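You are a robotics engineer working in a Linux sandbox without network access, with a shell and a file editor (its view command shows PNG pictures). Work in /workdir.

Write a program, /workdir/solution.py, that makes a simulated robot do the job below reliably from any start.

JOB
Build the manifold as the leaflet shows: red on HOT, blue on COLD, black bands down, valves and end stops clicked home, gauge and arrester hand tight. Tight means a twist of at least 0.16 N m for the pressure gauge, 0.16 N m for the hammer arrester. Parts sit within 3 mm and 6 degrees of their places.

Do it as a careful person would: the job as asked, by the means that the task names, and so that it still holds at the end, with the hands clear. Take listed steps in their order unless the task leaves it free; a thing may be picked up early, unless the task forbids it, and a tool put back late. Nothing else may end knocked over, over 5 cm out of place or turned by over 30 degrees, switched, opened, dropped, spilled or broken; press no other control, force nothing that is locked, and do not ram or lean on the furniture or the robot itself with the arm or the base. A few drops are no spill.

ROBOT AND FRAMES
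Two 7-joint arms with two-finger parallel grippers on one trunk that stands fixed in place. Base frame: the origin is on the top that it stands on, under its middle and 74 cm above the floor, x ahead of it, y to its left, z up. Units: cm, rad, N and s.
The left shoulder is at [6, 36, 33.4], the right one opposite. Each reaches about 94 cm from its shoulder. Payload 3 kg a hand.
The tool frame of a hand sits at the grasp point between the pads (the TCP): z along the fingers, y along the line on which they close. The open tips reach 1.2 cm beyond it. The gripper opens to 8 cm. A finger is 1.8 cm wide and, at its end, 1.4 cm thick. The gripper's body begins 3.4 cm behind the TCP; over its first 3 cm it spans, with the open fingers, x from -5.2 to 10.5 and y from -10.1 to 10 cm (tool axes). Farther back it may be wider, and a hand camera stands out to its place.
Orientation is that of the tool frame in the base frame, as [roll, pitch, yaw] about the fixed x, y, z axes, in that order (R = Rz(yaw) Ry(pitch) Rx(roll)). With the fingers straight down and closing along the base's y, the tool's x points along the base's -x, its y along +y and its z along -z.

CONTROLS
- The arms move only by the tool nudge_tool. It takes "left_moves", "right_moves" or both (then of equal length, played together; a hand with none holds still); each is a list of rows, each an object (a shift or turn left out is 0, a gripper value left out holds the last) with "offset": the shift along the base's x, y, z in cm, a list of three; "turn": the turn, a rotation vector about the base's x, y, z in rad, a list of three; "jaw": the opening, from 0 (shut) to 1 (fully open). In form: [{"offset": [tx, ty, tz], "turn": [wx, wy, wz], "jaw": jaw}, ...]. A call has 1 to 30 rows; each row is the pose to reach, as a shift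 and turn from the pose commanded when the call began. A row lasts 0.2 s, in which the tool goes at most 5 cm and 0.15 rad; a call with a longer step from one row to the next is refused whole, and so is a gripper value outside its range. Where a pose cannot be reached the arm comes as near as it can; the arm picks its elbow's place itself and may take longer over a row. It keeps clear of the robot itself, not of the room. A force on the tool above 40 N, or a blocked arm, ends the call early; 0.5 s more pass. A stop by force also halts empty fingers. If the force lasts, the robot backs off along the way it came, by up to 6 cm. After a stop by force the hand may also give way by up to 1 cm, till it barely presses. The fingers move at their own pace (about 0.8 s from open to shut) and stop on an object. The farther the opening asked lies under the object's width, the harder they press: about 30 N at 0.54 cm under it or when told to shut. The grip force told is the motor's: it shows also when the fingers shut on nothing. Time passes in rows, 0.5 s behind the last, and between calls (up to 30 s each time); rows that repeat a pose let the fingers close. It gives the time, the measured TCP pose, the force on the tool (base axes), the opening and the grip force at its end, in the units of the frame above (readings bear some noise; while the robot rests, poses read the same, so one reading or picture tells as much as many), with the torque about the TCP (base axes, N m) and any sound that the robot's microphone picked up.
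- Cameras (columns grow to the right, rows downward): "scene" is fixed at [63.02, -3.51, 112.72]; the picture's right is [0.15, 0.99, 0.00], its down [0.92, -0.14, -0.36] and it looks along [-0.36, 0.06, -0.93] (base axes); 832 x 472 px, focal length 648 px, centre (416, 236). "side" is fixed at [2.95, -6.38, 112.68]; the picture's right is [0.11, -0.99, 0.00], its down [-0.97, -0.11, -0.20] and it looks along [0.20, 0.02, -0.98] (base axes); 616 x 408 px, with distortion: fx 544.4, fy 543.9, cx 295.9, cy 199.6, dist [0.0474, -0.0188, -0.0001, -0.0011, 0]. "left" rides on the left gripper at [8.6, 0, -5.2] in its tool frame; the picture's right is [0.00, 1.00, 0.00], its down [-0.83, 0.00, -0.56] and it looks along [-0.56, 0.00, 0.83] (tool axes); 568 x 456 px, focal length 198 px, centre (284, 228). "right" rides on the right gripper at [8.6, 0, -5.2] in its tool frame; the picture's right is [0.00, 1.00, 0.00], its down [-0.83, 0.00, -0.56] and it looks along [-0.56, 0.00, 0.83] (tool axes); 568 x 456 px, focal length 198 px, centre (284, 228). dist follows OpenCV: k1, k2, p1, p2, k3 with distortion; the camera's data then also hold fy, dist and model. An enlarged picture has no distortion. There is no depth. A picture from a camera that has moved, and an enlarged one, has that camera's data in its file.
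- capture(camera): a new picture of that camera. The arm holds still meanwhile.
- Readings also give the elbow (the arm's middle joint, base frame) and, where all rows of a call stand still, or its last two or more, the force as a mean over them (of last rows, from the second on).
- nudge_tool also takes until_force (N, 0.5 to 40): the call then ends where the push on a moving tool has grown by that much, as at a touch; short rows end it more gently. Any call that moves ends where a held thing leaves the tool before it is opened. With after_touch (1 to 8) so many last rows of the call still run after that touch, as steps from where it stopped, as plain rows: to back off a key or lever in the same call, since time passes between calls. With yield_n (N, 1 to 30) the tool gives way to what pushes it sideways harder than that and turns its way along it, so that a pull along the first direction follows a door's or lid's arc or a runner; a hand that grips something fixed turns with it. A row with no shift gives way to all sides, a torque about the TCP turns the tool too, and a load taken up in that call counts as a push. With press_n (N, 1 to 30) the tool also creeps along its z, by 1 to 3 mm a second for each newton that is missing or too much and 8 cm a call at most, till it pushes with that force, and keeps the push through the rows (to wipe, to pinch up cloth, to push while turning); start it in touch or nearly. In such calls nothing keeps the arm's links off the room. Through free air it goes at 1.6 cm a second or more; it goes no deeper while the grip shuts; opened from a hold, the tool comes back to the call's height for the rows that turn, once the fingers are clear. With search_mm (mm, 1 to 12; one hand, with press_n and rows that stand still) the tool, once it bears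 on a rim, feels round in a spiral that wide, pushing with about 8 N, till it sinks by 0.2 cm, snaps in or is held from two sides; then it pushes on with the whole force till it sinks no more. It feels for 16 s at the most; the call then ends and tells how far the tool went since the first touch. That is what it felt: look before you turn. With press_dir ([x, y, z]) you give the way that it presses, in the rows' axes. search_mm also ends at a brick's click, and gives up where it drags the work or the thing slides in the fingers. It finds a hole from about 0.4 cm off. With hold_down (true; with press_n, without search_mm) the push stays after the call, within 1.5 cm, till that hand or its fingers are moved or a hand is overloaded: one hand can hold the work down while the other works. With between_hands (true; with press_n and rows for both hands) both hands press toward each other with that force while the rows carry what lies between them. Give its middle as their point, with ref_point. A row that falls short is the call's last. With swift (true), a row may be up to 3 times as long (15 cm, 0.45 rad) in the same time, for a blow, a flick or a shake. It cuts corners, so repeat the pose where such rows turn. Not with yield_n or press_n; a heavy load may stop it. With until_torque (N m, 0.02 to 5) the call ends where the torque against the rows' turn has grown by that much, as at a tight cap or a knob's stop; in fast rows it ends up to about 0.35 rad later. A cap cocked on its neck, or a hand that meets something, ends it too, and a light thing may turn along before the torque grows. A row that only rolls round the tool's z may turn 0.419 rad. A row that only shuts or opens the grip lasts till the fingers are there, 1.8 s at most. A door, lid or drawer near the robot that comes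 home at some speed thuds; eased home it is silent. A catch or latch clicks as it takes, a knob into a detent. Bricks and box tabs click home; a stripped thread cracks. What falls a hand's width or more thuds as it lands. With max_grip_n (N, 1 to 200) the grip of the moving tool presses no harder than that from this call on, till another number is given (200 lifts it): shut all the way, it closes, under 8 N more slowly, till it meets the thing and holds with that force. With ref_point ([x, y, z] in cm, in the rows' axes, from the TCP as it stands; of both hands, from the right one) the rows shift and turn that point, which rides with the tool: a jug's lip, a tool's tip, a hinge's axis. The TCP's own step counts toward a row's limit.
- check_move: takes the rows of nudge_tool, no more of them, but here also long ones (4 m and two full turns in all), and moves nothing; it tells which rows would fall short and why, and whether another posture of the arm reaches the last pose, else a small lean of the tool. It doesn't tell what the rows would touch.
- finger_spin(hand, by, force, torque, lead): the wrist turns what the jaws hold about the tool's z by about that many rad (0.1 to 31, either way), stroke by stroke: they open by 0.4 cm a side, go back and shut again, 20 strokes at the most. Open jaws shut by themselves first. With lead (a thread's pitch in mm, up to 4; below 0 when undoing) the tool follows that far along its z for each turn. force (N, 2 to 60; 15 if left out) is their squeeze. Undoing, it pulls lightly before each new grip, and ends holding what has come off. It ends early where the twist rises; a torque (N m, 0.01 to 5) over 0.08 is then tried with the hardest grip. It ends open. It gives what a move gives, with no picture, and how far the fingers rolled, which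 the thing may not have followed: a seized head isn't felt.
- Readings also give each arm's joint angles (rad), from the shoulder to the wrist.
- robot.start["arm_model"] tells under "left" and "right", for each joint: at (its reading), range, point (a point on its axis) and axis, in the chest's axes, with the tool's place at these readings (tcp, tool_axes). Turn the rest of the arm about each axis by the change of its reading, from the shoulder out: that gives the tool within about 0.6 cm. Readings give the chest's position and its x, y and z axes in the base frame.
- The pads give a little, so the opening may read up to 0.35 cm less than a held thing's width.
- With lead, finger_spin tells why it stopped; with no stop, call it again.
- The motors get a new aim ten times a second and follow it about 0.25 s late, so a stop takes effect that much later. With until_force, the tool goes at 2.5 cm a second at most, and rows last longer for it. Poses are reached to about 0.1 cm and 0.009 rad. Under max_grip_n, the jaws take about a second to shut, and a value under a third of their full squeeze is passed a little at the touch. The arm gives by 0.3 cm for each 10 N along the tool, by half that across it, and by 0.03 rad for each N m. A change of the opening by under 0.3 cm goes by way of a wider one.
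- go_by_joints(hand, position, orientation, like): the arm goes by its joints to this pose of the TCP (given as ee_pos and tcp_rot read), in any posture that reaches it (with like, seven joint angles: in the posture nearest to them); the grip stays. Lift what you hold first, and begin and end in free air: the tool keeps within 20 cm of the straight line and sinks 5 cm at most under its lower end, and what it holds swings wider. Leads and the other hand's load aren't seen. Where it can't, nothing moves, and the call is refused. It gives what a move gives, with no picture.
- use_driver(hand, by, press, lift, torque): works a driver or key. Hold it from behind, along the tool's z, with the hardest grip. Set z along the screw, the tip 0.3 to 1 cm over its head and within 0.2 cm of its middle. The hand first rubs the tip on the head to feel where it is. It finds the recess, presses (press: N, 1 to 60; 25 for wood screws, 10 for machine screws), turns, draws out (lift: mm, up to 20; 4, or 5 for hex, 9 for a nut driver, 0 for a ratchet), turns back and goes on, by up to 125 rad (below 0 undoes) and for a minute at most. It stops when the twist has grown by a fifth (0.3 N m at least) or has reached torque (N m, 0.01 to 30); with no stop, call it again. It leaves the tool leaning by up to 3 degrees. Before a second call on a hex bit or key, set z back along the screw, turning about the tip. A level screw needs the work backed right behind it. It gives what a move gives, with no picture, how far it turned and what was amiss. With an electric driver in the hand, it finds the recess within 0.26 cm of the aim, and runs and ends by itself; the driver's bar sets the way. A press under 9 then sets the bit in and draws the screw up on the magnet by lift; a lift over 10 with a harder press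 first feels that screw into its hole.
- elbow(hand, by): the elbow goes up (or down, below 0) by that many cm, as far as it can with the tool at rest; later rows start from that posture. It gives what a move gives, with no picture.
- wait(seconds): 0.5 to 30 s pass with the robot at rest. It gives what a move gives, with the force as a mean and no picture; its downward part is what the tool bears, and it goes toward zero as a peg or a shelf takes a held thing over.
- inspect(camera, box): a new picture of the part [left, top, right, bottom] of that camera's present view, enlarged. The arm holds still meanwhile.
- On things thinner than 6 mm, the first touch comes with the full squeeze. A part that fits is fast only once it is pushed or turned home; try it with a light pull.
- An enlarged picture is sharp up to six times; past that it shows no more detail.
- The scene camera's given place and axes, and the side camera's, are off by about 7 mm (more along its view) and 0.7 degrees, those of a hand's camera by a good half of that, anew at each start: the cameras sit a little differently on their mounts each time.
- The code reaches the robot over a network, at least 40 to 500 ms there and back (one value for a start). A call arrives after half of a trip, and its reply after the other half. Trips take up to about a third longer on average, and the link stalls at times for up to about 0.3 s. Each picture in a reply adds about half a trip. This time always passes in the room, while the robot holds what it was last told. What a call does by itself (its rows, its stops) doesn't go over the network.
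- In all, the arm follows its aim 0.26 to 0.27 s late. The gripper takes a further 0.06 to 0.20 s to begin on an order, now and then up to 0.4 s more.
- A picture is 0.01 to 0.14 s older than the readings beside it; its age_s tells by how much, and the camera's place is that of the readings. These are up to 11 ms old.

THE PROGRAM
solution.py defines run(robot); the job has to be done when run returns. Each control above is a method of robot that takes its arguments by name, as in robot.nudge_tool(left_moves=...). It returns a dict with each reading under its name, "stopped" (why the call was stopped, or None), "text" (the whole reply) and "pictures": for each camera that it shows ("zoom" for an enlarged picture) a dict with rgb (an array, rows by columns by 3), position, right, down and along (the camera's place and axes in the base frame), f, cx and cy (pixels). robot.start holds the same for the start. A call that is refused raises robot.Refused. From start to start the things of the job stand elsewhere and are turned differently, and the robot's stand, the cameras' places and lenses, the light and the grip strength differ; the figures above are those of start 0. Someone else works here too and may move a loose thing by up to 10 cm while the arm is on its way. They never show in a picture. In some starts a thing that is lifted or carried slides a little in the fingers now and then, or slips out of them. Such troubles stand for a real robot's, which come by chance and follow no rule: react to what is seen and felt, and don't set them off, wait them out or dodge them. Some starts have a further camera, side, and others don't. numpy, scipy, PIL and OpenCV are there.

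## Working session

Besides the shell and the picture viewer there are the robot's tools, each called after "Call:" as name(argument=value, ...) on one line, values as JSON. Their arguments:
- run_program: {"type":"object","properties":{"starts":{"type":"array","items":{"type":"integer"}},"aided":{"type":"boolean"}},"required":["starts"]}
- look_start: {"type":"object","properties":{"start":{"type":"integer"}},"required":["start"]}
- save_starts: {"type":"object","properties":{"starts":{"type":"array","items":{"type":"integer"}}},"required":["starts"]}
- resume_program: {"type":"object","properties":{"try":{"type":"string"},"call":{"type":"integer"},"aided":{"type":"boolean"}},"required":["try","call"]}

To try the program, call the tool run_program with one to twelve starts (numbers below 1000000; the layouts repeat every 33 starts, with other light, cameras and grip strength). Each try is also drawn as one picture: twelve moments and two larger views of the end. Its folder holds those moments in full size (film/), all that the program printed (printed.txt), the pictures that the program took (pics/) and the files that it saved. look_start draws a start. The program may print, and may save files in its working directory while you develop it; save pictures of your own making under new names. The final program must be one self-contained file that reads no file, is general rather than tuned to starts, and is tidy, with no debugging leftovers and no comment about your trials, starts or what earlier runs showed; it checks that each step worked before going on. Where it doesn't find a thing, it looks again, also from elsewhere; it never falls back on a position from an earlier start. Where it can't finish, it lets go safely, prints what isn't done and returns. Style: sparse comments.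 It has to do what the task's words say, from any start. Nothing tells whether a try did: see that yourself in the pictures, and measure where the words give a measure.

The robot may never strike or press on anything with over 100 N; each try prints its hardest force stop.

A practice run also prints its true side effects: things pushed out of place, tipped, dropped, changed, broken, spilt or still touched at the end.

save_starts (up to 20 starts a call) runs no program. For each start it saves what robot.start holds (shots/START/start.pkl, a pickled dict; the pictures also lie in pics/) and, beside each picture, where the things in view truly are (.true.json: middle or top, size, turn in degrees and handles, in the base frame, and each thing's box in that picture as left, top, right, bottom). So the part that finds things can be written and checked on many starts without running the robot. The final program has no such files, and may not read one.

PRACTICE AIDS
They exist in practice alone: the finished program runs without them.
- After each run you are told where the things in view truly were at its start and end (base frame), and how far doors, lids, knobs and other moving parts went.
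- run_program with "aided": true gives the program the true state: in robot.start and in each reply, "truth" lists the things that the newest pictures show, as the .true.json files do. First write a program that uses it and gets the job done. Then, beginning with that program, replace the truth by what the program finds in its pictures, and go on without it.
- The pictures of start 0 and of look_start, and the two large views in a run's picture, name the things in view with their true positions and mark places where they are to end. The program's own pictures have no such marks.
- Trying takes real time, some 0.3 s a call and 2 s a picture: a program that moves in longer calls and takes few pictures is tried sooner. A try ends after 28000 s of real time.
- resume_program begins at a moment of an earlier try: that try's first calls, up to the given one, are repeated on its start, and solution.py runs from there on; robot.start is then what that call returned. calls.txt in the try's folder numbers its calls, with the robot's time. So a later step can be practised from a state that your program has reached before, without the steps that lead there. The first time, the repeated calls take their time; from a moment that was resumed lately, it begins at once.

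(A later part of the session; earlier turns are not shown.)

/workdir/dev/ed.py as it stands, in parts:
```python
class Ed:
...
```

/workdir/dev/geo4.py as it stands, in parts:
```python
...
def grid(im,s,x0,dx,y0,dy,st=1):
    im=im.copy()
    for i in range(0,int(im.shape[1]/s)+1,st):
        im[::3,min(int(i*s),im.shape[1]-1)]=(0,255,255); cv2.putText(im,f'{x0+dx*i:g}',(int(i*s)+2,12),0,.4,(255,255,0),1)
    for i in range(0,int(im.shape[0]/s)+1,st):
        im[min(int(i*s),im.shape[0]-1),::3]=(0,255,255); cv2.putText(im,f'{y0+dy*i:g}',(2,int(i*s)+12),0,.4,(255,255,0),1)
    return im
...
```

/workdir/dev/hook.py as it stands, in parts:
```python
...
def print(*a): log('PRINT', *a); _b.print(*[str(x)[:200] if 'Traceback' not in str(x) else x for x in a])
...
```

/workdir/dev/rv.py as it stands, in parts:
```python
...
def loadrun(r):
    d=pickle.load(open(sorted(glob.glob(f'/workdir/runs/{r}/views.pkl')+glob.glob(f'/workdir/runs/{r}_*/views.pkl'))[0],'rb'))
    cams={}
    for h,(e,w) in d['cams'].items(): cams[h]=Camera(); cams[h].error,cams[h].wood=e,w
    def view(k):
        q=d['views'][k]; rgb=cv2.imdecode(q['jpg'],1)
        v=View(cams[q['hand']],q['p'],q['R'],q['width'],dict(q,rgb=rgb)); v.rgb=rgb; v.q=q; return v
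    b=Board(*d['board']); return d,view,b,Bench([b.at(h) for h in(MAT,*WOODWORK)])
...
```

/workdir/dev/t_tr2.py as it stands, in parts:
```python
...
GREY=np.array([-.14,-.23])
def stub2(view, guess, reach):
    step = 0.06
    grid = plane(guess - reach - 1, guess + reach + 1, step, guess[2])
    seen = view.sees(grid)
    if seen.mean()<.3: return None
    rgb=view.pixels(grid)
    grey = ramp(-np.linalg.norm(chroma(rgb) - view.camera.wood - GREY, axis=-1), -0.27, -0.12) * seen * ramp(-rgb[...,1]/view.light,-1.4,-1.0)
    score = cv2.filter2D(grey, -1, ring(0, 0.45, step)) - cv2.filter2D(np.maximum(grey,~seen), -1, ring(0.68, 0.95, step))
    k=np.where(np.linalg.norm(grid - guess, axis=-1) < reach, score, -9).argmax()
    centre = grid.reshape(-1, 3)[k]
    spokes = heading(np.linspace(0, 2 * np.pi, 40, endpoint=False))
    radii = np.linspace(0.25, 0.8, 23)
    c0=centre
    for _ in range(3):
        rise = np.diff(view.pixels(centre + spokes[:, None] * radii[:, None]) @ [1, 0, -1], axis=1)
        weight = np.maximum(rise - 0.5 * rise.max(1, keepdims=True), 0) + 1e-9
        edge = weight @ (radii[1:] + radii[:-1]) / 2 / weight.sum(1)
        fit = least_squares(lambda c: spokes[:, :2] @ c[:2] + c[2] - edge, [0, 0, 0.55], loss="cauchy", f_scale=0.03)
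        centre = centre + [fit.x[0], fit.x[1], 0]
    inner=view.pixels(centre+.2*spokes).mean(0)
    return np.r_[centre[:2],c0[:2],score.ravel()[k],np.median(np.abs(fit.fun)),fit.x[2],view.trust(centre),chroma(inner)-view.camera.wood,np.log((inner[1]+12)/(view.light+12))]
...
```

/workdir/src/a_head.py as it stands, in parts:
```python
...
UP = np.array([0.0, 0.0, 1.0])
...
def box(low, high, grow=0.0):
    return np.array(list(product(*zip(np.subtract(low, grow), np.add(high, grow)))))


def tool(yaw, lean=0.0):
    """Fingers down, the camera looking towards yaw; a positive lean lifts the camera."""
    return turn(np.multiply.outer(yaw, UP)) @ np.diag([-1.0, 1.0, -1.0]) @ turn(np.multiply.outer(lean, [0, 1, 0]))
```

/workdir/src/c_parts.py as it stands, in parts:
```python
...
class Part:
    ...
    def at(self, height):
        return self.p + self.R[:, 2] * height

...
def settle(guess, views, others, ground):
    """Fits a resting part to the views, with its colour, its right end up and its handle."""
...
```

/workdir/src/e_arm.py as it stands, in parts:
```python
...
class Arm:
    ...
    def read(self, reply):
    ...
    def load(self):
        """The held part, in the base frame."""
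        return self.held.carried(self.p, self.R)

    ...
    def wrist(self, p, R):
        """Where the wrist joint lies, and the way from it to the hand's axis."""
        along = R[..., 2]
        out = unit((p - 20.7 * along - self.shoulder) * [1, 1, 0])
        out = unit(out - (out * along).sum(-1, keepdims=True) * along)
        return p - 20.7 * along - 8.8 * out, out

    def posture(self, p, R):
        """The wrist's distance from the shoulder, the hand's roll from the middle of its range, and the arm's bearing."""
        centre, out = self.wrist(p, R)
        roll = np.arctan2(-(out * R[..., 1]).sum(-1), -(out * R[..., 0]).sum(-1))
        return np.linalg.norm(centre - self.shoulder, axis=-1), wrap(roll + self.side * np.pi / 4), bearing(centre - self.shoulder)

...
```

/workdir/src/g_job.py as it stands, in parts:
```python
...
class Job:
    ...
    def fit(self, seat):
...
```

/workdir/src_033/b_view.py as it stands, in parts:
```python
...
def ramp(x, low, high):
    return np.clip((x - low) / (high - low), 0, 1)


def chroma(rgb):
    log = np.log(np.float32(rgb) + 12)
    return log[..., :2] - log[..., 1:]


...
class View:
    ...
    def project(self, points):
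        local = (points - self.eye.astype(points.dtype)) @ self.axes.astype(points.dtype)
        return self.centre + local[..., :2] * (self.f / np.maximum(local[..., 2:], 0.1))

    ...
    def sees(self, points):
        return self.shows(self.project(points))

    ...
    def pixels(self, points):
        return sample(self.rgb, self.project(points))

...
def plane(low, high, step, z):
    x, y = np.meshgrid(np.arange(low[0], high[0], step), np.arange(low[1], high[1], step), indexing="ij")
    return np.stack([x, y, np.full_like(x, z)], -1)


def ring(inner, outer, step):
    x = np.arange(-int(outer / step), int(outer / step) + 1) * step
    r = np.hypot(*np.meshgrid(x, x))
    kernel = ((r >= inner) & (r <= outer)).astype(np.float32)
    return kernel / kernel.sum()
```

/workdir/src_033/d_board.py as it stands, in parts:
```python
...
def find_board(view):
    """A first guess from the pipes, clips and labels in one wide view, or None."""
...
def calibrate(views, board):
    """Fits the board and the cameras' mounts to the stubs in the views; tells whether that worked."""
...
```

```bash
cd /workdir; cat dev/dry.py | cut -c1-220 | head -90; cat > /tmp/c.py <<'EOF'
exec(open('/workdir/dev/lib.py').read())
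a=Arm(FakeRobot,'right'); print(a.shoulder)
for p,R in (((12.4,-21.05,1.75),tool(.7,.6)),((17.2,-37.2,1.75),tool(.52,.8)),((16.05,-13.58,1.75),tool(1.48,.45))):
  p=np.array(p)
  for name,q in (('at',p),('up3',p+UP*3),('up8',p+8*UP),('up16',p+16*UP),('back8',p-8*R[:,2]),('back12',p-12*R[:,2])):
    print(name,q,np.round(a.posture(q,R),2),a.wrist(q,R)[0]-a.shoulder)
EOF
python3 /tmp/c.py; cat dev/kin.py | head -40
```

```text
exec(open('/workdir/dev/rv.py').read())
class Dry:
    Refused=ValueError
    def __init__(s):
        s.start=dict(FakeRobot.start); s.st=dict(s.start); s.n=0; s.grip=0
    def nudge_tool(s,**k):
        h='left' if 'left_moves' in k else 'right'; r=k[h+'_moves'][-1]; st=s.st=dict(s.st); s.n+=1
        st[h+'_ee_pos']=np.add(st[h+'_ee_pos'],r['offset']); st[h+'_contact_force']=[0,0,0]; st[h+'_joint angles']=[0]*7
        st[h+'_tcp_rot']=(Rot.from_rotvec(r['turn'])*Rot.from_euler('xyz',st[h+'_tcp_rot'])).as_euler('xyz')
        if 'jaw' in r: st[h+'_width']=r['jaw']*8 or s.grip
        return st
    def check_move(s,**k): return {}
    def finger_spin(s,**k): return dict(s.st,stopped='twist')
Arm.look=lambda *a:None
def _f(v): return ','.join('%.1f'%x for x in np.ravel(v))
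class DJ(Job):
    def find_jig(s): return []
    def survey(s,views=()): pass
    def confirm(s,p,v): return p
    def check_hold(s): return True
    def track(s,*a): pass
    def inspect(s,seats): pass
    def tighten(s): return True
    def take_hold(s,g):
        s.robot.grip=GRIPS[g.part.shape].width; p=g.part
        if g.cost>6 or s.loud: print('   %s(%s%s) %s %.1f'%(p.shape.name[:3],_f(p.middle),'' if p.upright else ' ax '+_f(p.R[:,2]),g.arm.name[0],g.cost),yl(g.R),_f(p.within(g.p,g.R).at(GRIPS[p.shape].height)),'mg %.2f'%g
        s.loud=s.shown=g.cost>6 or s.loud; s.loud=False
        Job.take_hold(s,g)
    def set_down(s,seat):
        Job.set_down(s,seat); p=s.loose[-1]; print(' -> put',_f(p.middle),'' if p.upright else _f(p.R[:,2]),yl(s.arm.R)); s.loud=True
    def catch(s,seat): return True
    def insert(s,seat):
        r=Job.insert(s,seat)
        if r and s.shown: print(' -> in',seat.name,yl(s.arm.R))
        return r
def setup(name):
    if name.isdigit():
        c=pickle.load(open(f'/workdir/dev/cal{name}.pkl','rb')); b=Board(c['board'][0]*[1,1,0],0); ps=[grounded(p) for p in parts_of(int(name))]
        fixed=[b.at(MAT)]+[b.at(w) for w in WOODWORK+TRAY]+all_hulls(b.fittings())+find_leaflet(load(int(name))[2],b)
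    else:
        d=pickle.load(open(glob.glob(f'/workdir/runs/{name}/views.pkl')[0],'rb')); b=Board(*d['board']); fixed=d['fixed']; ps=[mkpart(t) for t in d.get('first',d['loose'])]
    j=DJ(Dry()); j.board,j.steps,j.fixed,j.loose,j.loud=b,leaflet_steps(b),fixed,[p for p in ps if p.middle[1]>-44],False
    j.ground=Bench([b.at(h) for h in(MAT,*WOODWORK)])
    return j
if sys.argv[0].endswith('dry.py'):
  for name in sys.argv[1:]:
    j=setup(name); t=time.time()
    try: j.build(); r='ok'
    except (Stuck,Setback) as e: r='STUCK %s; left %s'%(e,[_f(p.middle) for p in j.loose][:3])
    print(name,r,'%d calls %.0f s'%(j.robot.n,time.time()-t),flush=True)
[  6.   -36.01  33.39]
at [ 12.4  -21.05   1.75] [22.17 -1.11  0.93] [11.894 15.901 -9.849]
up3 [ 12.4  -21.05   4.75] [21.   -1.11  0.93] [11.894 15.901 -6.849]
up8 [ 12.4  -21.05   9.75] [19.94 -1.11  0.93] [11.894 15.901 -1.849]
up16 [ 12.4  -21.05  17.75] [20.79 -1.11  0.93] [11.894 15.901  6.151]
back8 [ 15.855 -18.14    8.353] [24.46 -1.07  0.9 ] [15.029 19.038 -3.179]
back12 [ 17.582 -16.685  11.654] [26.47 -1.05  0.89] [16.629 20.589  0.147]
at [ 17.2  -37.2    1.75] [21.77 -0.41  0.34] [ 17.532   6.16  -11.347]
up3 [ 17.2  -37.2    4.75] [20.37 -0.41  0.34] [17.532  6.16  -8.347]
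up8 [ 17.2  -37.2    9.75] [18.88 -0.41  0.34] [17.532  6.16  -3.347]
up16 [ 17.2  -37.2   17.75] [19.16 -0.41  0.34] [17.532  6.16   4.653]
back8 [ 22.18  -34.348   7.324] [24.84 -0.48  0.36] [22.67   8.456 -5.63 ]
back12 [ 24.67  -32.923  10.11 ] [27.16 -0.5   0.37] [25.227  9.671 -2.796]
at [ 16.05 -13.58   1.75] [26.91 -0.52  1.25] [ 7.853 23.998 -9.31 ]
up3 [ 16.05 -13.58   4.75] [26.03 -0.52  1.25] [ 7.853 23.998 -6.31 ]
up8 [ 16.05 -13.58   9.75] [25.28 -0.52  1.25] [ 7.853 23.998 -1.31 ]
up16 [ 16.05 -13.58  17.75] [26.12 -0.52  1.25] [ 7.853 23.998  6.69 ]
back8 [ 16.366 -10.115   8.954] [28.72 -0.54  1.27] [ 8.376 27.395 -2.082]
back12 [16.523 -8.382 12.555] [30.39 -0.55  1.28] [ 8.625 29.099  1.53 ]
class Chain:
    def __init__(s, model, origin):
        s.at=np.array(model['at']); s.lo,s.hi=np.array(model['range']).T
        s.pt=np.array(model['point'])+origin; s.ax=np.array(model['axis']); s.ax/=np.linalg.norm(s.ax,axis=1)[:,None]
        s.tcp=np.array(model['tcp'])+origin; s.R=np.array(model['tool_axes']).T
    def fk(s,q):
        n=len(q); R=np.tile(np.eye(3),(n,1,1)); t=np.zeros((n,3)); P=[];A=[]
        for j in range(7):
            p=R@s.pt[j]+t; a=R@s.ax[j]; P.append(p);A.append(a)
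            Q=Rot.from_rotvec(a*(q[:,j]-s.at[j])[:,None]).as_matrix()
            R=Q@R; t=np.einsum('nij,nj->ni',Q,t-p)+p
        return R@s.tcp+t,R@s.R,np.stack(P,1),np.stack(A,1)
    def ik(s,p,R,q,it=40,m=0.06):
        q=np.array(q,float)
        for i in range(it):
            t,Q,P,A=s.fk(q)
            e=np.c_[(p-t)/20,Rot.from_matrix(R@Q.transpose(0,2,1)).as_rotvec()]
            J=np.concatenate([np.cross(A,t[:,None]-P)/20,A],2).transpose(0,2,1)
            for k in range(2):
                d=np.einsum('nij,ni->nj',J,np.linalg.solve(J@J.transpose(0,2,1)+0.003*np.eye(6),e[...,None])[...,0])
                if k==0: J=J*~(((q<=s.lo+m)&(d<0))|((q>=s.hi-m)&(d>0)))[:,None,:]
            q=np.clip(q+d*np.minimum(1,0.4/(abs(d).max(1,keepdims=True)+1e-9)),s.lo+m,s.hi-m)
        return q,np.linalg.norm(e,axis=1)<0.005
def grasp(yaw,lean): return down(yaw)*Rot.from_rotvec([0,lean,0])
```

```bash
cd /workdir; grep -v joints runs/037_start18/log.txt | tail -22 | cut -c1-220; ls runs/037_start18/film
```

```text
[315 663]   touch 53.88,33.83,1.24 F -0.14,0.58,2.17
[318 668]   put arr(53.89,33.77,1.37 ax 0.50,0.87,-0.00 m0.89) y1.05 l-0.06
[332 683]   track -0.04,-0.01,0.00 0.0020
[332 683] inspect v56 gauge on COLD True d 0.01,-0.01,-0.07 r -0.74,-0.05,-0.00 m0.98
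[332 683] inspect v56 arrester on HOT False None
[334 695] GRASP left arr(53.89,33.77,1.37 ax 0.50,0.87,-0.00 m0.89) y1.05 l0.50 cost 11.8 open 4.0
[344 711]   held arr(3.30,0.00,2.41 ax -0.88,0.00,-0.47 m0.92) w 2.65
[348 717]   stopped: stopped in row 10 (left hand): the held thing left the tool; the commanded pose is now the measured one
[348 717]   heard thud
[348 717] PRINT arrester on HOT: the arrester slipped out of the fingers
[363 735] search 50.97,29.66,2.00 14 views 59 3 [0, 1, 6, 6, 6] arr(50.59,26.12,1.58 ax 0.95,0.30,-0.01 m0.84) end(46.40,42.08,0.90 m0.83) missing []
[375 761] inspect v64 arrester on HOT False None
[433 832] search 32.50,-1.49,0.00 60 views 65 12 [0, 1, 5, 6, 6] arr(50.63,26.09,1.39 ax 0.95,0.30,-0.04 m0.77) end(15.45,-21.62,1.15 ax -1.00,-0.03,-0.02 m0.64) missing ['valve 1 on HOT', 'valve 2 on HOT', 'valve 3 on H
[449 878] inspect v79 arrester on HOT False None
[508 950] search 32.50,-1.49,0.00 60 views 80 12 [0, 1, 6, 6, 6] arr(50.59,26.10,1.53 ax 0.95,0.30,-0.03 m0.72) end(15.43,-21.63,1.07 ax -1.00,-0.03,0.03 m0.65) missing []
[511 985]   unwind right 0.38,-0.57,-0.57,2.24,-0.30,1.40,-0.07
[512 987]    -> -0.36,-0.46,0.01,2.25,0.01,1.35,-0.36
[525 1000] inspect v94 arrester on HOT False None
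[583 1076] search 32.50,-1.49,0.00 60 views 95 12 [0, 1, 6, 6, 6] arr(50.57,26.15,1.56 ax 0.95,0.30,-0.04 m0.76) end(15.42,-21.61,1.11 ax -1.00,-0.03,0.00 m0.67) missing []
[583 1076] PRINT Stopped: no arrester is in sight and in reach
[586 1112] PRINT Not done: arrester on HOT, valve 1 on HOT, valve 2 on HOT, valve 3 on HOT, valve 1 on COLD, valve 2 on COLD, valve 3 on COLD, riser 1 on HOT, riser 2 on HOT, riser 3 on HOT, riser 1 on COLD, riser 2 on C
[586 1112] end
00_0s.png
01_37s.png
02_75s.png
03_111s.png
04_158s.png
05_246s.png
06_305s.png
07_432s.png
08_668s.png
09_833s.png
10_981s.png
11_1112s.png
```

```bash
cd /workdir; python3 -c "
import glob,cv2
f=sorted(glob.glob('runs/037_start18/film/*.png'))
a=[cv2.imread(x) for x in (f[0],f[-1])]; print(a[0].shape)
import numpy as np
cv2.imwrite('v/a.png',np.hstack(a))"
```

```text
(400, 640, 3)
```

View /workdir/v/a.png

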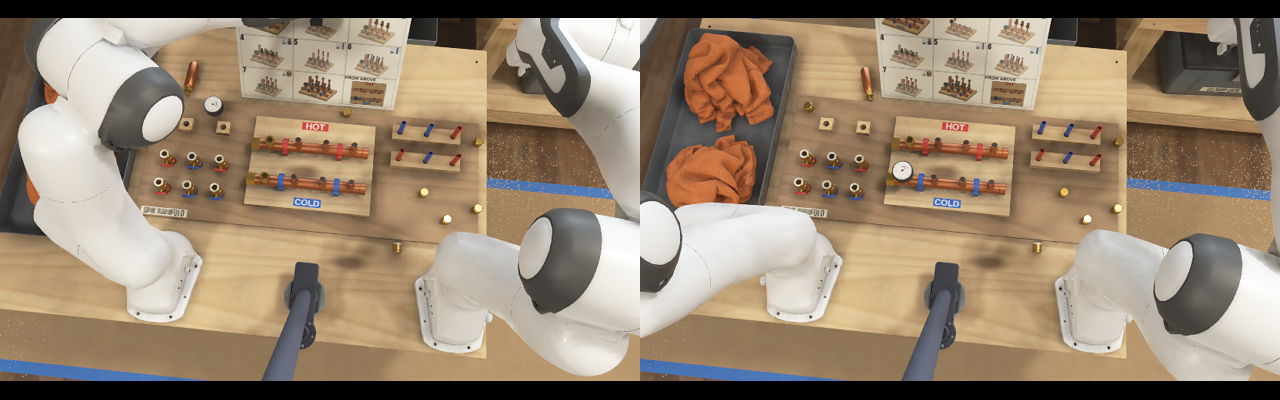

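```bash
cd /workdir; python3 - <<'EOF'
import pickle,glob,numpy as np,json
for r in sorted(glob.glob('runs/037_start*')+glob.glob('runs/033_start*')):
    try: d=pickle.load(open(r+'/views.pkl','rb'))
    except: continue
    b=d['board'][0]; h=d['fixed']; lo=h[0]-b; hi=h[20]-b
    print(r[5:],'foot %.1f slope %.2f y %.1f %.1f w %.1f'%(lo[:,0].min()+.3,(hi[:,0].min()-lo[:,0].min())/20,lo[:,1].min()+2,lo[:,1].max()-2,np.ptp(lo[:,1])-4),b.round(1))
f=glob.glob('shots/18/**/*.true.json',recursive=True); print(f)
t=json.load(open(f[0])); t=t if isinstance(t,list) else t.get('things',t); print([x['name'] for x in t])
EOF
```

```text
033_start0 foot 19.1 slope 0.60 y -17.0 24.5 w 41.5 [32.5 -1.5  0. ]
033_start1 foot 19.1 slope 0.60 y -18.0 26.0 w 44.0 [32.5 -1.5  0. ]
033_start11 foot 19.6 slope 0.60 y -17.0 26.6 w 43.5 [32.5 -1.5  0. ]
033_start12 foot 19.1 slope 0.60 y -18.0 25.5 w 43.5 [37.5 -6.5  0. ]
033_start18 foot 19.1 slope 0.60 y -18.5 26.1 w 44.5 [32.5 -1.5  0. ]
033_start2 foot 19.6 slope 0.60 y -16.5 23.1 w 39.6 [37.5 -1.5  0. ]
033_start3 foot 19.1 slope 0.60 y -16.5 27.0 w 43.5 [37.5 -1.5  0. ]
033_start4 foot 19.1 slope 0.60 y -18.5 25.0 w 43.5 [37.5 -1.5  0. ]
033_start5 foot 19.6 slope 0.60 y -19.5 23.0 w 42.5 [32.5 -1.5  0. ]
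033_start6 foot 19.1 slope 0.60 y -19.0 24.5 w 43.5 [32.5 -1.5  0. ]
033_start7 foot 19.1 slope 0.60 y -19.0 26.1 w 45.0 [32.5 -1.5  0. ]
037_start10 foot 19.1 slope 0.60 y -18.0 26.0 w 44.0 [32.5 -1.5  0. ]
037_start13 foot 19.6 slope 0.60 y -17.0 27.5 w 44.5 [32.5 -1.5  0. ]
037_start14 foot 19.1 slope 0.60 y -17.1 25.0 w 42.0 [37.5 -1.5  0. ]
037_start17 foot 19.1 slope 0.60 y -18.0 25.6 w 43.5 [32.5 -1.5  0. ]
037_start18 foot 19.0 slope 0.60 y -18.4 26.6 w 45.1 [32.5 -1.5  0. ]
037_start19 foot 19.1 slope 0.60 y -18.0 25.5 w 43.5 [32.5 -1.5  0. ]
037_start20 foot 19.1 slope 0.60 y -18.0 24.5 w 42.5 [32.5 -1.5  0. ]
037_start21 foot 20.1 slope 0.60 y -19.1 24.0 w 43.0 [37.5 -6.5  0. ]
037_start6 foot 19.1 slope 0.60 y -18.5 24.5 w 43.0 [32.5 -1.5  0. ]
037_start7 foot 19.1 slope 0.60 y -19.0 26.0 w 45.0 [32.5 -1.5  0. ]
037_start8 foot 20.1 slope 0.60 y -14.0 30.0 w 44.0 [37.5 -1.5  0. ]
037_start9 foot 19.6 slope 0.60 y -7.0 32.5 w 39.5 [32.5 -1.5  0. ]
['shots/18/pics/000_side.true.json', 'shots/18/pics/000_scene.true.json', 'shots/18/pics/000_right.true.json', 'shots/18/pics/000_left.true.json']
['red riser pipe', 'blue riser pipe', 'blue riser pipe', 'red riser pipe', 'blue riser pipe', 'red riser pipe', 'red stop valve', 'blue stop valve', 'blue stop valve', 'red stop valve', 'blue stop valve', 'red stop valve', 'push-fit end stop', 'push-fit end stop', 'push-fit end stop', 'push-fit end stop']
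```

```bash
cd /workdir; cp -r src src_037; cat dev/ed.py; python3 - <<'EOF'
exec(open('/workdir/dev/ed.py').read())
e=Ed('d_')
e('''    if not view.sees(grid).all():
        return None
    warm = chroma(view.pixels(grid)).sum(-1)
    warm = np.abs(warm - np.median(warm) + 0.45)
    score = cv2.filter2D(np.minimum(warm, 0.9), -1, ring(0.62, 0.95, step)) - 1.5 * cv2.filter2D(warm, -1, ring(0, 0.42, step))
    centre = grid.reshape(-1, 3)[np.where(np.linalg.norm(grid - guess, axis=-1) < reach, score, -9).argmax()]
''','''    rgb, seen = view.pixels(grid), view.sees(grid)
    grey = seen * ramp(np.linalg.norm(chroma(rgb) - view.camera.wood + [0.14, 0.23], axis=-1), 0.27, 0.12) * ramp(rgb[..., 1] / view.light, 1.4, 1.0)
    score = cv2.filter2D(grey, -1, ring(0, 0.45, step)) - cv2.filter2D(np.maximum(grey, ~seen), -1, ring(0.68, 0.95, step))
    score[np.linalg.norm(grid - guess, axis=-1) > reach] = 0
    if score.max() < 0.6:
        return None
    centre = first = grid.reshape(-1, 3)[score.argmax()]
''')
e('''    if np.median(np.abs(fit.fun)) < 0.03 and abs(fit.x[2] - 0.55) < 0.07:
        return view.project(centre)
    return None
''','''    return view.project(centre) if np.median(np.abs(fit.fun)) < 0.035 and np.linalg.norm(centre - first) < 0.22 else None
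''')
e('''    for reach in (1.5, 0.6, 0.3):
        found =''','''    strip = board.at(plane((-2, -6), (2, 12), 0.3, 2.8))
    for camera in cameras:
        camera.wood = np.median(np.concatenate([chroma(v.pixels(strip))[v.sees(strip)] for v in views if v.camera is camera]), 0)
    for reach in (1.5, 0.6, 0.3):
        found =''')
e('''            view.settle()
    strip = board.at(plane((-2, -6), (2, 12), 0.3, 2.8))
    for camera in cameras:
        camera.wood = np.median(np.concatenate([chroma(v.pixels(strip))[v.sees(strip)] for v in views if v.camera is camera]), 0)
''','''            view.settle()
''')
e('''    return [board.at(box([foot + slope * (top - 1) - 0.3, card.min() - 2, 0], [foot + 30, card.max() + 2, top])) for top in range(1, 26)]''',
'''    middle, half = (card.min() + card.max()) / 2, max(np.ptp(card) / 2 + 0.5, 22.6)
    return [board.at(box([foot + slope * (top - 1) - 0.3, middle - half, 0], [foot + 30, middle + half, top])) for top in range(1, 26)]''')
EOF
cat > dev/t_cal.py <<'EOF'
exec(open('/workdir/dev/rv.py').read())
old=stub_centre; cnt=[]
def stub_centre(v,g,reach):
    r=old(v,g,reach)
    if r is not None: cnt.append((reach,id(v.camera)))
    return r
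for r in sorted(glob.glob('runs/037_start*')+glob.glob('runs/033_start*')+glob.glob('runs/029_start*')):
    try: d,view,b,ground=loadrun(os.path.basename(r))
    except Exception: continue
    vs=[view(k) for k in range(11)]; cams=list(dict.fromkeys(v.camera for v in vs)); was=[(c.error,c.wood) for c in cams]
    for c in cams: c.error=np.zeros(6); c.wood=np.zeros(2)
    for v in vs: v.settle()
    cams[0].wood=np.median(chroma(vs[0].rgb[60:260, 140:420]).reshape(-1, 2), 0)
    nb=find_board(vs[0]); cnt.clear(); ok=calibrate(vs[1:],nb)
    print(r[5:],ok,[cnt.count((x,id(c))) for x in (1.5,.3) for c in cams],(nb.p-b.p)[:2].round(2),*[np.abs((c.error-w[0])*[1,1,1,10,10,10]).max().round(2) for c,w in zip(cams,was)],*[np.abs(c.wood-w[1]).max().round(3) for c,w in zip(cams,was)])
EOF
timeout 550 python3 dev/t_cal.py
```

```text
class Ed:
    def __init__(s,name):
        import glob
        s.p=glob.glob(f'/workdir/src/{name}*.py')[0]; s.s=open(s.p).read()
    def __call__(s,a,b,n=1):
        assert s.s.count(a)>=1,('MISSING',a)
        assert n==0 or s.s.count(a)==n,('COUNT',s.s.count(a),a)
        s.s=s.s.replace(a,b); open(s.p,'w').write(s.s)
    def between(s,a,b,new):
        i=s.s.index(a); j=s.s.index(b,i+len(a)) if b else len(s.s)
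        s.s=s.s[:i]+new+s.s[j:]; open(s.p,'w').write(s.s)
029_start0 True [27, 30, 28, 27] [-0.  0.] 0.02 0.01 0.005 0.006
029_start1 True [26, 26, 25, 30] [0. 0.] 0.02 0.02 0.004 0.002
029_start10 True [24, 24, 24, 23] [0.01 0.  ] 0.03 0.01 0.005 0.003
029_start2 True [26, 22, 26, 23] [0. 0.] 0.0 0.01 0.002 0.001
029_start3 True [22, 22, 24, 23] [0. 0.] 0.02 0.01 0.005 0.002
029_start4 True [25, 28, 27, 28] [0. 0.] 0.0 0.01 0.004 0.007
029_start5 True [26, 26, 27, 26] [0.01 0.  ] 0.01 0.02 0.003 0.002
029_start6 True [19, 29, 26, 29] [0. 0.] 0.04 0.02 0.007 0.008
029_start7 True [28, 27, 29, 27] [ 0. -0.] 0.01 0.01 0.001 0.001
029_start8 True [18, 20, 17, 22] [0. 0.] 0.01 0.01 0.001 0.001
029_start9 True [29, 29, 28, 30] [0.01 0.  ] 0.01 0.01 0.005 0.005
033_start0 True [29, 28, 29, 27] [0. 0.] 0.02 0.02 0.005 0.005
033_start1 True [26, 28, 25, 28] [0. 0.] 0.04 0.01 0.004 0.003
033_start11 True [27, 30, 27, 30] [-0.  0.] 0.04 0.01 0.001 0.001
033_start12 True [25, 27, 25, 28] [0. 0.] 0.03 0.01 0.003 0.002
033_start18 True [25, 27, 25, 28] [-0.  0.] 0.01 0.0 0.002 0.001
033_start2 True [26, 23, 26, 25] [ 0. -0.] 0.01 0.01 0.003 0.002
033_start3 True [21, 20, 24, 22] [-0.  0.] 0.02 0.02 0.005 0.002
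033_start4 True [27, 28, 28, 28] [0. 0.] 0.02 0.01 0.005 0.006
033_start5 True [26, 25, 26, 25] [0. 0.] 0.01 0.01 0.002 0.002
033_start6 True [20, 27, 25, 28] [ 0. -0.] 0.01 0.03 0.007 0.009
033_start7 True [29, 28, 30, 27] [0. 0.] 0.02 0.01 0.0 0.001
037_start10 True [27, 24, 25, 23] [0.01 0.  ] 0.05 0.02 0.006 0.003
037_start13 True [26, 28, 27, 28] [0.01 0.  ] 0.03 0.01 0.002 0.002
037_start14 True [25, 27, 25, 25] [0. 0.] 0.01 0.02 0.002 0.003
037_start17 True [18, 15, 18, 15] [-0.  0.] 0.01 0.01 0.003 0.004
037_start18 True [27, 29, 27, 29] [-0. -0.] 0.01 0.03 0.005 0.004
037_start19 True [23, 22, 23, 24] [0.   0.01] 0.02 0.04 0.001 0.002
037_start20 True [28, 25, 29, 30] [ 0. -0.] 0.02 0.01 0.004 0.004
037_start21 True [25, 25, 27, 28] [-0. -0.] 0.0 0.01 0.002 0.002
037_start6 True [27, 29, 27, 28] [ 0. -0.] 0.02 0.01 0.005 0.008
037_start7 True [28, 27, 29, 27] [ 0. -0.] 0.01 0.01 0.0 0.001
037_start8 True [18, 20, 18, 21] [0. 0.] 0.04 0.01 0.002 0.001
037_start9 True [25, 29, 26, 29] [-0.  0.] 0.02 0.01 0.003 0.004
```

```bash
cd /workdir; python3 - <<'EOF'
import pickle,numpy as np,collections
np.set_printoptions(precision=2,suppress=True,linewidth=170)
rows=pickle.load(open('/workdir/dev/stubs.pkl','rb'))
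by=collections.defaultdict(list)
for r in rows:
    if 1<=r[1]<=10: by[r[0]].append(r[5])
for k,v in by.items():
    v=np.array(v); print(k,'score q',np.quantile(v[:,4],[.1,.3,.5]),'res',np.quantile(v[:,5],[.5,.9]),'c-e',np.quantile(np.hypot(*(v[:,:2]-v[:,2:4]).T),[.5,.9]),'col',np.median(v[:,8:],0), np.std(v[:,8:],0))
EOF
python3 dev/rv.py 037_start17 3 1 1 2 6 7 8 9
```

```text
033_start0 score q [0.64 0.84 0.92] res [0.01 0.02] c-e [0.04 0.1 ] col [-0.13 -0.21 -0.7 ] [0.03 0.04 0.2 ]
033_start1 score q [0.64 0.74 0.91] res [0.02 0.03] c-e [0.05 0.12] col [-0.1  -0.21 -0.79] [0.03 0.04 0.26]
033_start11 score q [0.72 0.84 0.92] res [0.01 0.03] c-e [0.06 0.11] col [-0.13 -0.21 -0.64] [0.03 0.04 0.21]
033_start12 score q [0.64 0.75 0.88] res [0.02 0.03] c-e [0.05 0.11] col [-0.13 -0.25 -0.77] [0.03 0.04 0.26]
033_start18 score q [0.62 0.79 0.88] res [0.01 0.02] c-e [0.05 0.12] col [-0.12 -0.23 -0.74] [0.03 0.03 0.25]
033_start2 score q [0.57 0.78 0.89] res [0.01 0.02] c-e [0.04 0.16] col [-0.13 -0.21 -0.72] [0.03 0.05 0.2 ]
033_start3 score q [0.53 0.71 0.87] res [0.01 0.02] c-e [0.05 0.15] col [-0.12 -0.21 -0.69] [0.03 0.04 0.25]
033_start4 score q [0.71 0.87 0.93] res [0.01 0.02] c-e [0.05 0.12] col [-0.15 -0.22 -0.8 ] [0.03 0.04 0.24]
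033_start5 score q [0.57 0.78 0.9 ] res [0.01 0.02] c-e [0.06 0.13] col [-0.12 -0.2  -0.76] [0.04 0.04 0.23]
033_start6 score q [0.64 0.77 0.87] res [0.01 0.02] c-e [0.05 0.13] col [-0.15 -0.25 -0.69] [0.04 0.04 0.21]
033_start7 score q [0.64 0.77 0.88] res [0.01 0.02] c-e [0.05 0.12] col [-0.13 -0.23 -0.69] [0.03 0.04 0.21]
037_start10 score q [0.5  0.7  0.85] res [0.02 0.02] c-e [0.06 0.1 ] col [-0.13 -0.23 -0.8 ] [0.05 0.05 0.31]
037_start13 score q [0.63 0.78 0.9 ] res [0.02 0.03] c-e [0.06 0.1 ] col [-0.13 -0.23 -0.82] [0.04 0.03 0.3 ]
037_start14 score q [0.57 0.74 0.86] res [0.01 0.02] c-e [0.05 0.13] col [-0.12 -0.22 -0.81] [0.03 0.04 0.24]
037_start17 score q [0.34 0.47 0.68] res [0.02 0.03] c-e [0.05 0.14] col [-0.08 -0.17 -0.81] [0.06 0.07 0.34]
037_start19 score q [0.47 0.7  0.82] res [0.02 0.02] c-e [0.06 0.09] col [-0.1  -0.18 -0.77] [0.04 0.05 0.28]
037_start20 score q [0.68 0.87 0.94] res [0.01 0.02] c-e [0.05 0.11] col [-0.14 -0.21 -0.66] [0.03 0.05 0.2 ]
037_start21 score q [0.62 0.76 0.9 ] res [0.01 0.02] c-e [0.05 0.13] col [-0.15 -0.24 -0.74] [0.04 0.04 0.21]
037_start6 score q [0.61 0.78 0.86] res [0.01 0.02] c-e [0.05 0.13] col [-0.16 -0.26 -0.71] [0.04 0.04 0.21]
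037_start7 score q [0.64 0.79 0.88] res [0.01 0.02] c-e [0.05 0.11] col [-0.13 -0.23 -0.67] [0.03 0.04 0.22]
037_start8 score q [0.34 0.55 0.78] res [0.02 0.03] c-e [0.05 0.15] col [-0.08 -0.18 -0.9 ] [0.05 0.06 0.29]
037_start9 score q [0.66 0.79 0.9 ] res [0.01 0.02] c-e [0.06 0.09] col [-0.12 -0.2  -0.78] [0.02 0.04 0.26]
```

View /workdir/v/a.png

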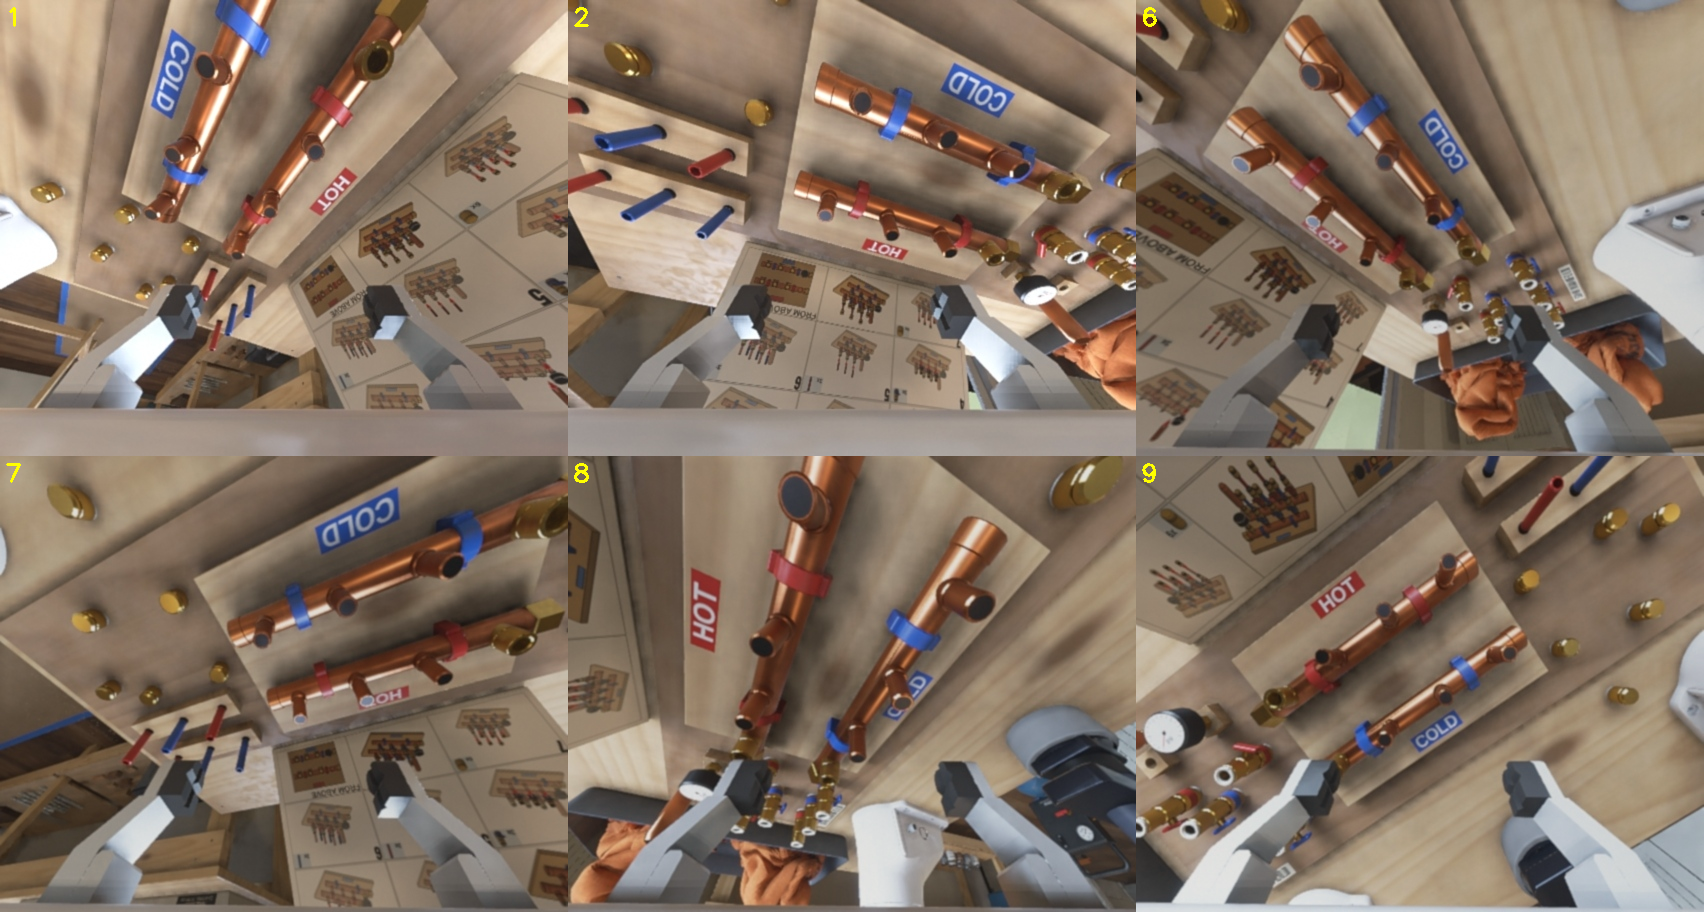

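```bash
cd /workdir; python3 - <<'EOF'
s=open('dev/t_tr2.py').read()
s=s.replace("grey = ramp(-np.linalg.norm(chroma(rgb) - view.camera.wood - GREY, axis=-1), -0.27, -0.12) * seen * ramp(-rgb[...,1]/view.light,-1.4,-1.0)",
"grey = seen*ramp(np.linalg.norm(chroma(rgb) - view.camera.wood - GREY, axis=-1)+0.2*rgb[...,1]/view.light, 0.42, 0.27)")
s=s.replace("ring(0, 0.45, step)","ring(0, 0.4, step)")
open('dev/t_tr2.py','w').write(s)
EOF
timeout 550 python3 dev/t_tr2.py; python3 /tmp/a.py | grep -v "^ *\[" | cut -c1-150; python3 - <<'EOF'
import pickle,numpy as np,collections
np.set_printoptions(precision=2,suppress=True,linewidth=170)
rows=pickle.load(open('/workdir/dev/stubs.pkl','rb'))
by=collections.defaultdict(list)
for r in rows:
    if 1<=r[1]<=10: by[r[0]].append(r[5])
for k in ('037_start17','037_start8','037_start19','033_start3','033_start0'):
    v=np.array(by[k]); print(k,'score q',np.quantile(v[:,4],[.1,.3,.5]))
EOF
```

```text
2686 1320
cal old found 0.8598484848484849
0.3 0.4 2 old 0 err [0.04 0.06 0.06 0.06] res [0.03 0.03] r [0.48 0.52 0.55] c-e [0.11 0.12]
0.5 0.6 6 old 0 err [0.06 0.16 0.18 0.19] res [0.02 0.03] r [0.46 0.48 0.5 ] c-e [0.09 0.35]
0.6 0.8 64 old 12 err [0.06 0.11 0.54 1.2 ] res [0.02 0.03] r [0.45 0.48 0.57] c-e [0.12 0.3 ]
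0.8 2 1248 old 1123 err [0.03 0.06 0.13 0.28] res [0.01 0.02] r [0.48 0.53 0.59] c-e [0.06 0.13]
later old found 0.6491085899513777
-9 0.1 112 old 0 err [0.99 1.26 1.49 1.52] res [0.05 0.08] r [0.42 0.52 0.6 ] c-e [0.12 0.36]
0.1 0.2 38 old 0 err [0.93 1.34 1.67 1.69] res [0.04 0.06] r [0.38 0.51 0.57] c-e [0.14 0.51]
0.2 0.3 36 old 0 err [0.96 1.21 1.59 1.72] res [0.04 0.06] r [0.41 0.52 0.56] c-e [0.12 0.4 ]
0.3 0.4 40 old 0 err [0.83 1.34 1.62 1.71] res [0.04 0.07] r [0.41 0.52 0.6 ] c-e [0.17 0.46]
0.4 0.5 57 old 0 err [0.87 1.31 1.43 1.47] res [0.04 0.06] r [0.32 0.52 0.63] c-e [0.14 0.34]
0.5 0.6 52 old 1 err [0.63 1.41 1.52 1.53] res [0.03 0.06] r [0.43 0.54 0.6 ] c-e [0.16 0.38]
0.6 0.8 90 old 30 err [0.24 1.17 1.5  1.52] res [0.02 0.05] r [0.44 0.51 0.59] c-e [0.11 0.32]
0.8 2 809 old 770 err [0.23 0.77 1.32 1.44] res [0.01 0.02] r [0.49 0.55 0.59] c-e [0.07 0.16]
-9 0.1 77 [0.91 1.53 2.08 2.1 ] 66
0.1 0.3 28 [0.35 1.32 1.5  1.52] 14
0.3 0.4 24 [0.45 1.4  2.01 2.04] 14
0.4 0.5 29 [0.26 1.32 1.54 1.57] 14
0.5 0.6 34 [0.13 1.29 2.43 2.89] 12
0.6 0.7 38 [0.07 1.2  1.69 1.71] 9
0.7 0.8 41 [0.05 0.14 0.26 0.31] 1
0.8 2 732 [0.04 0.08 0.44 0.76] 14
old 735 [0.04 0.08 0.44 0.76] 14
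new 780 [0.04 0.08 0.44 1.05] 18
new2 751 [0.04 0.08 0.43 0.76] 14
037_start17 score q [0.71 0.87 0.94]
037_start8 score q [0.77 0.9  0.97]
037_start19 score q [0.86 0.95 0.99]
033_start3 score q [0.83 0.95 0.99]
033_start0 score q [0.9  0.96 1.  ]
```

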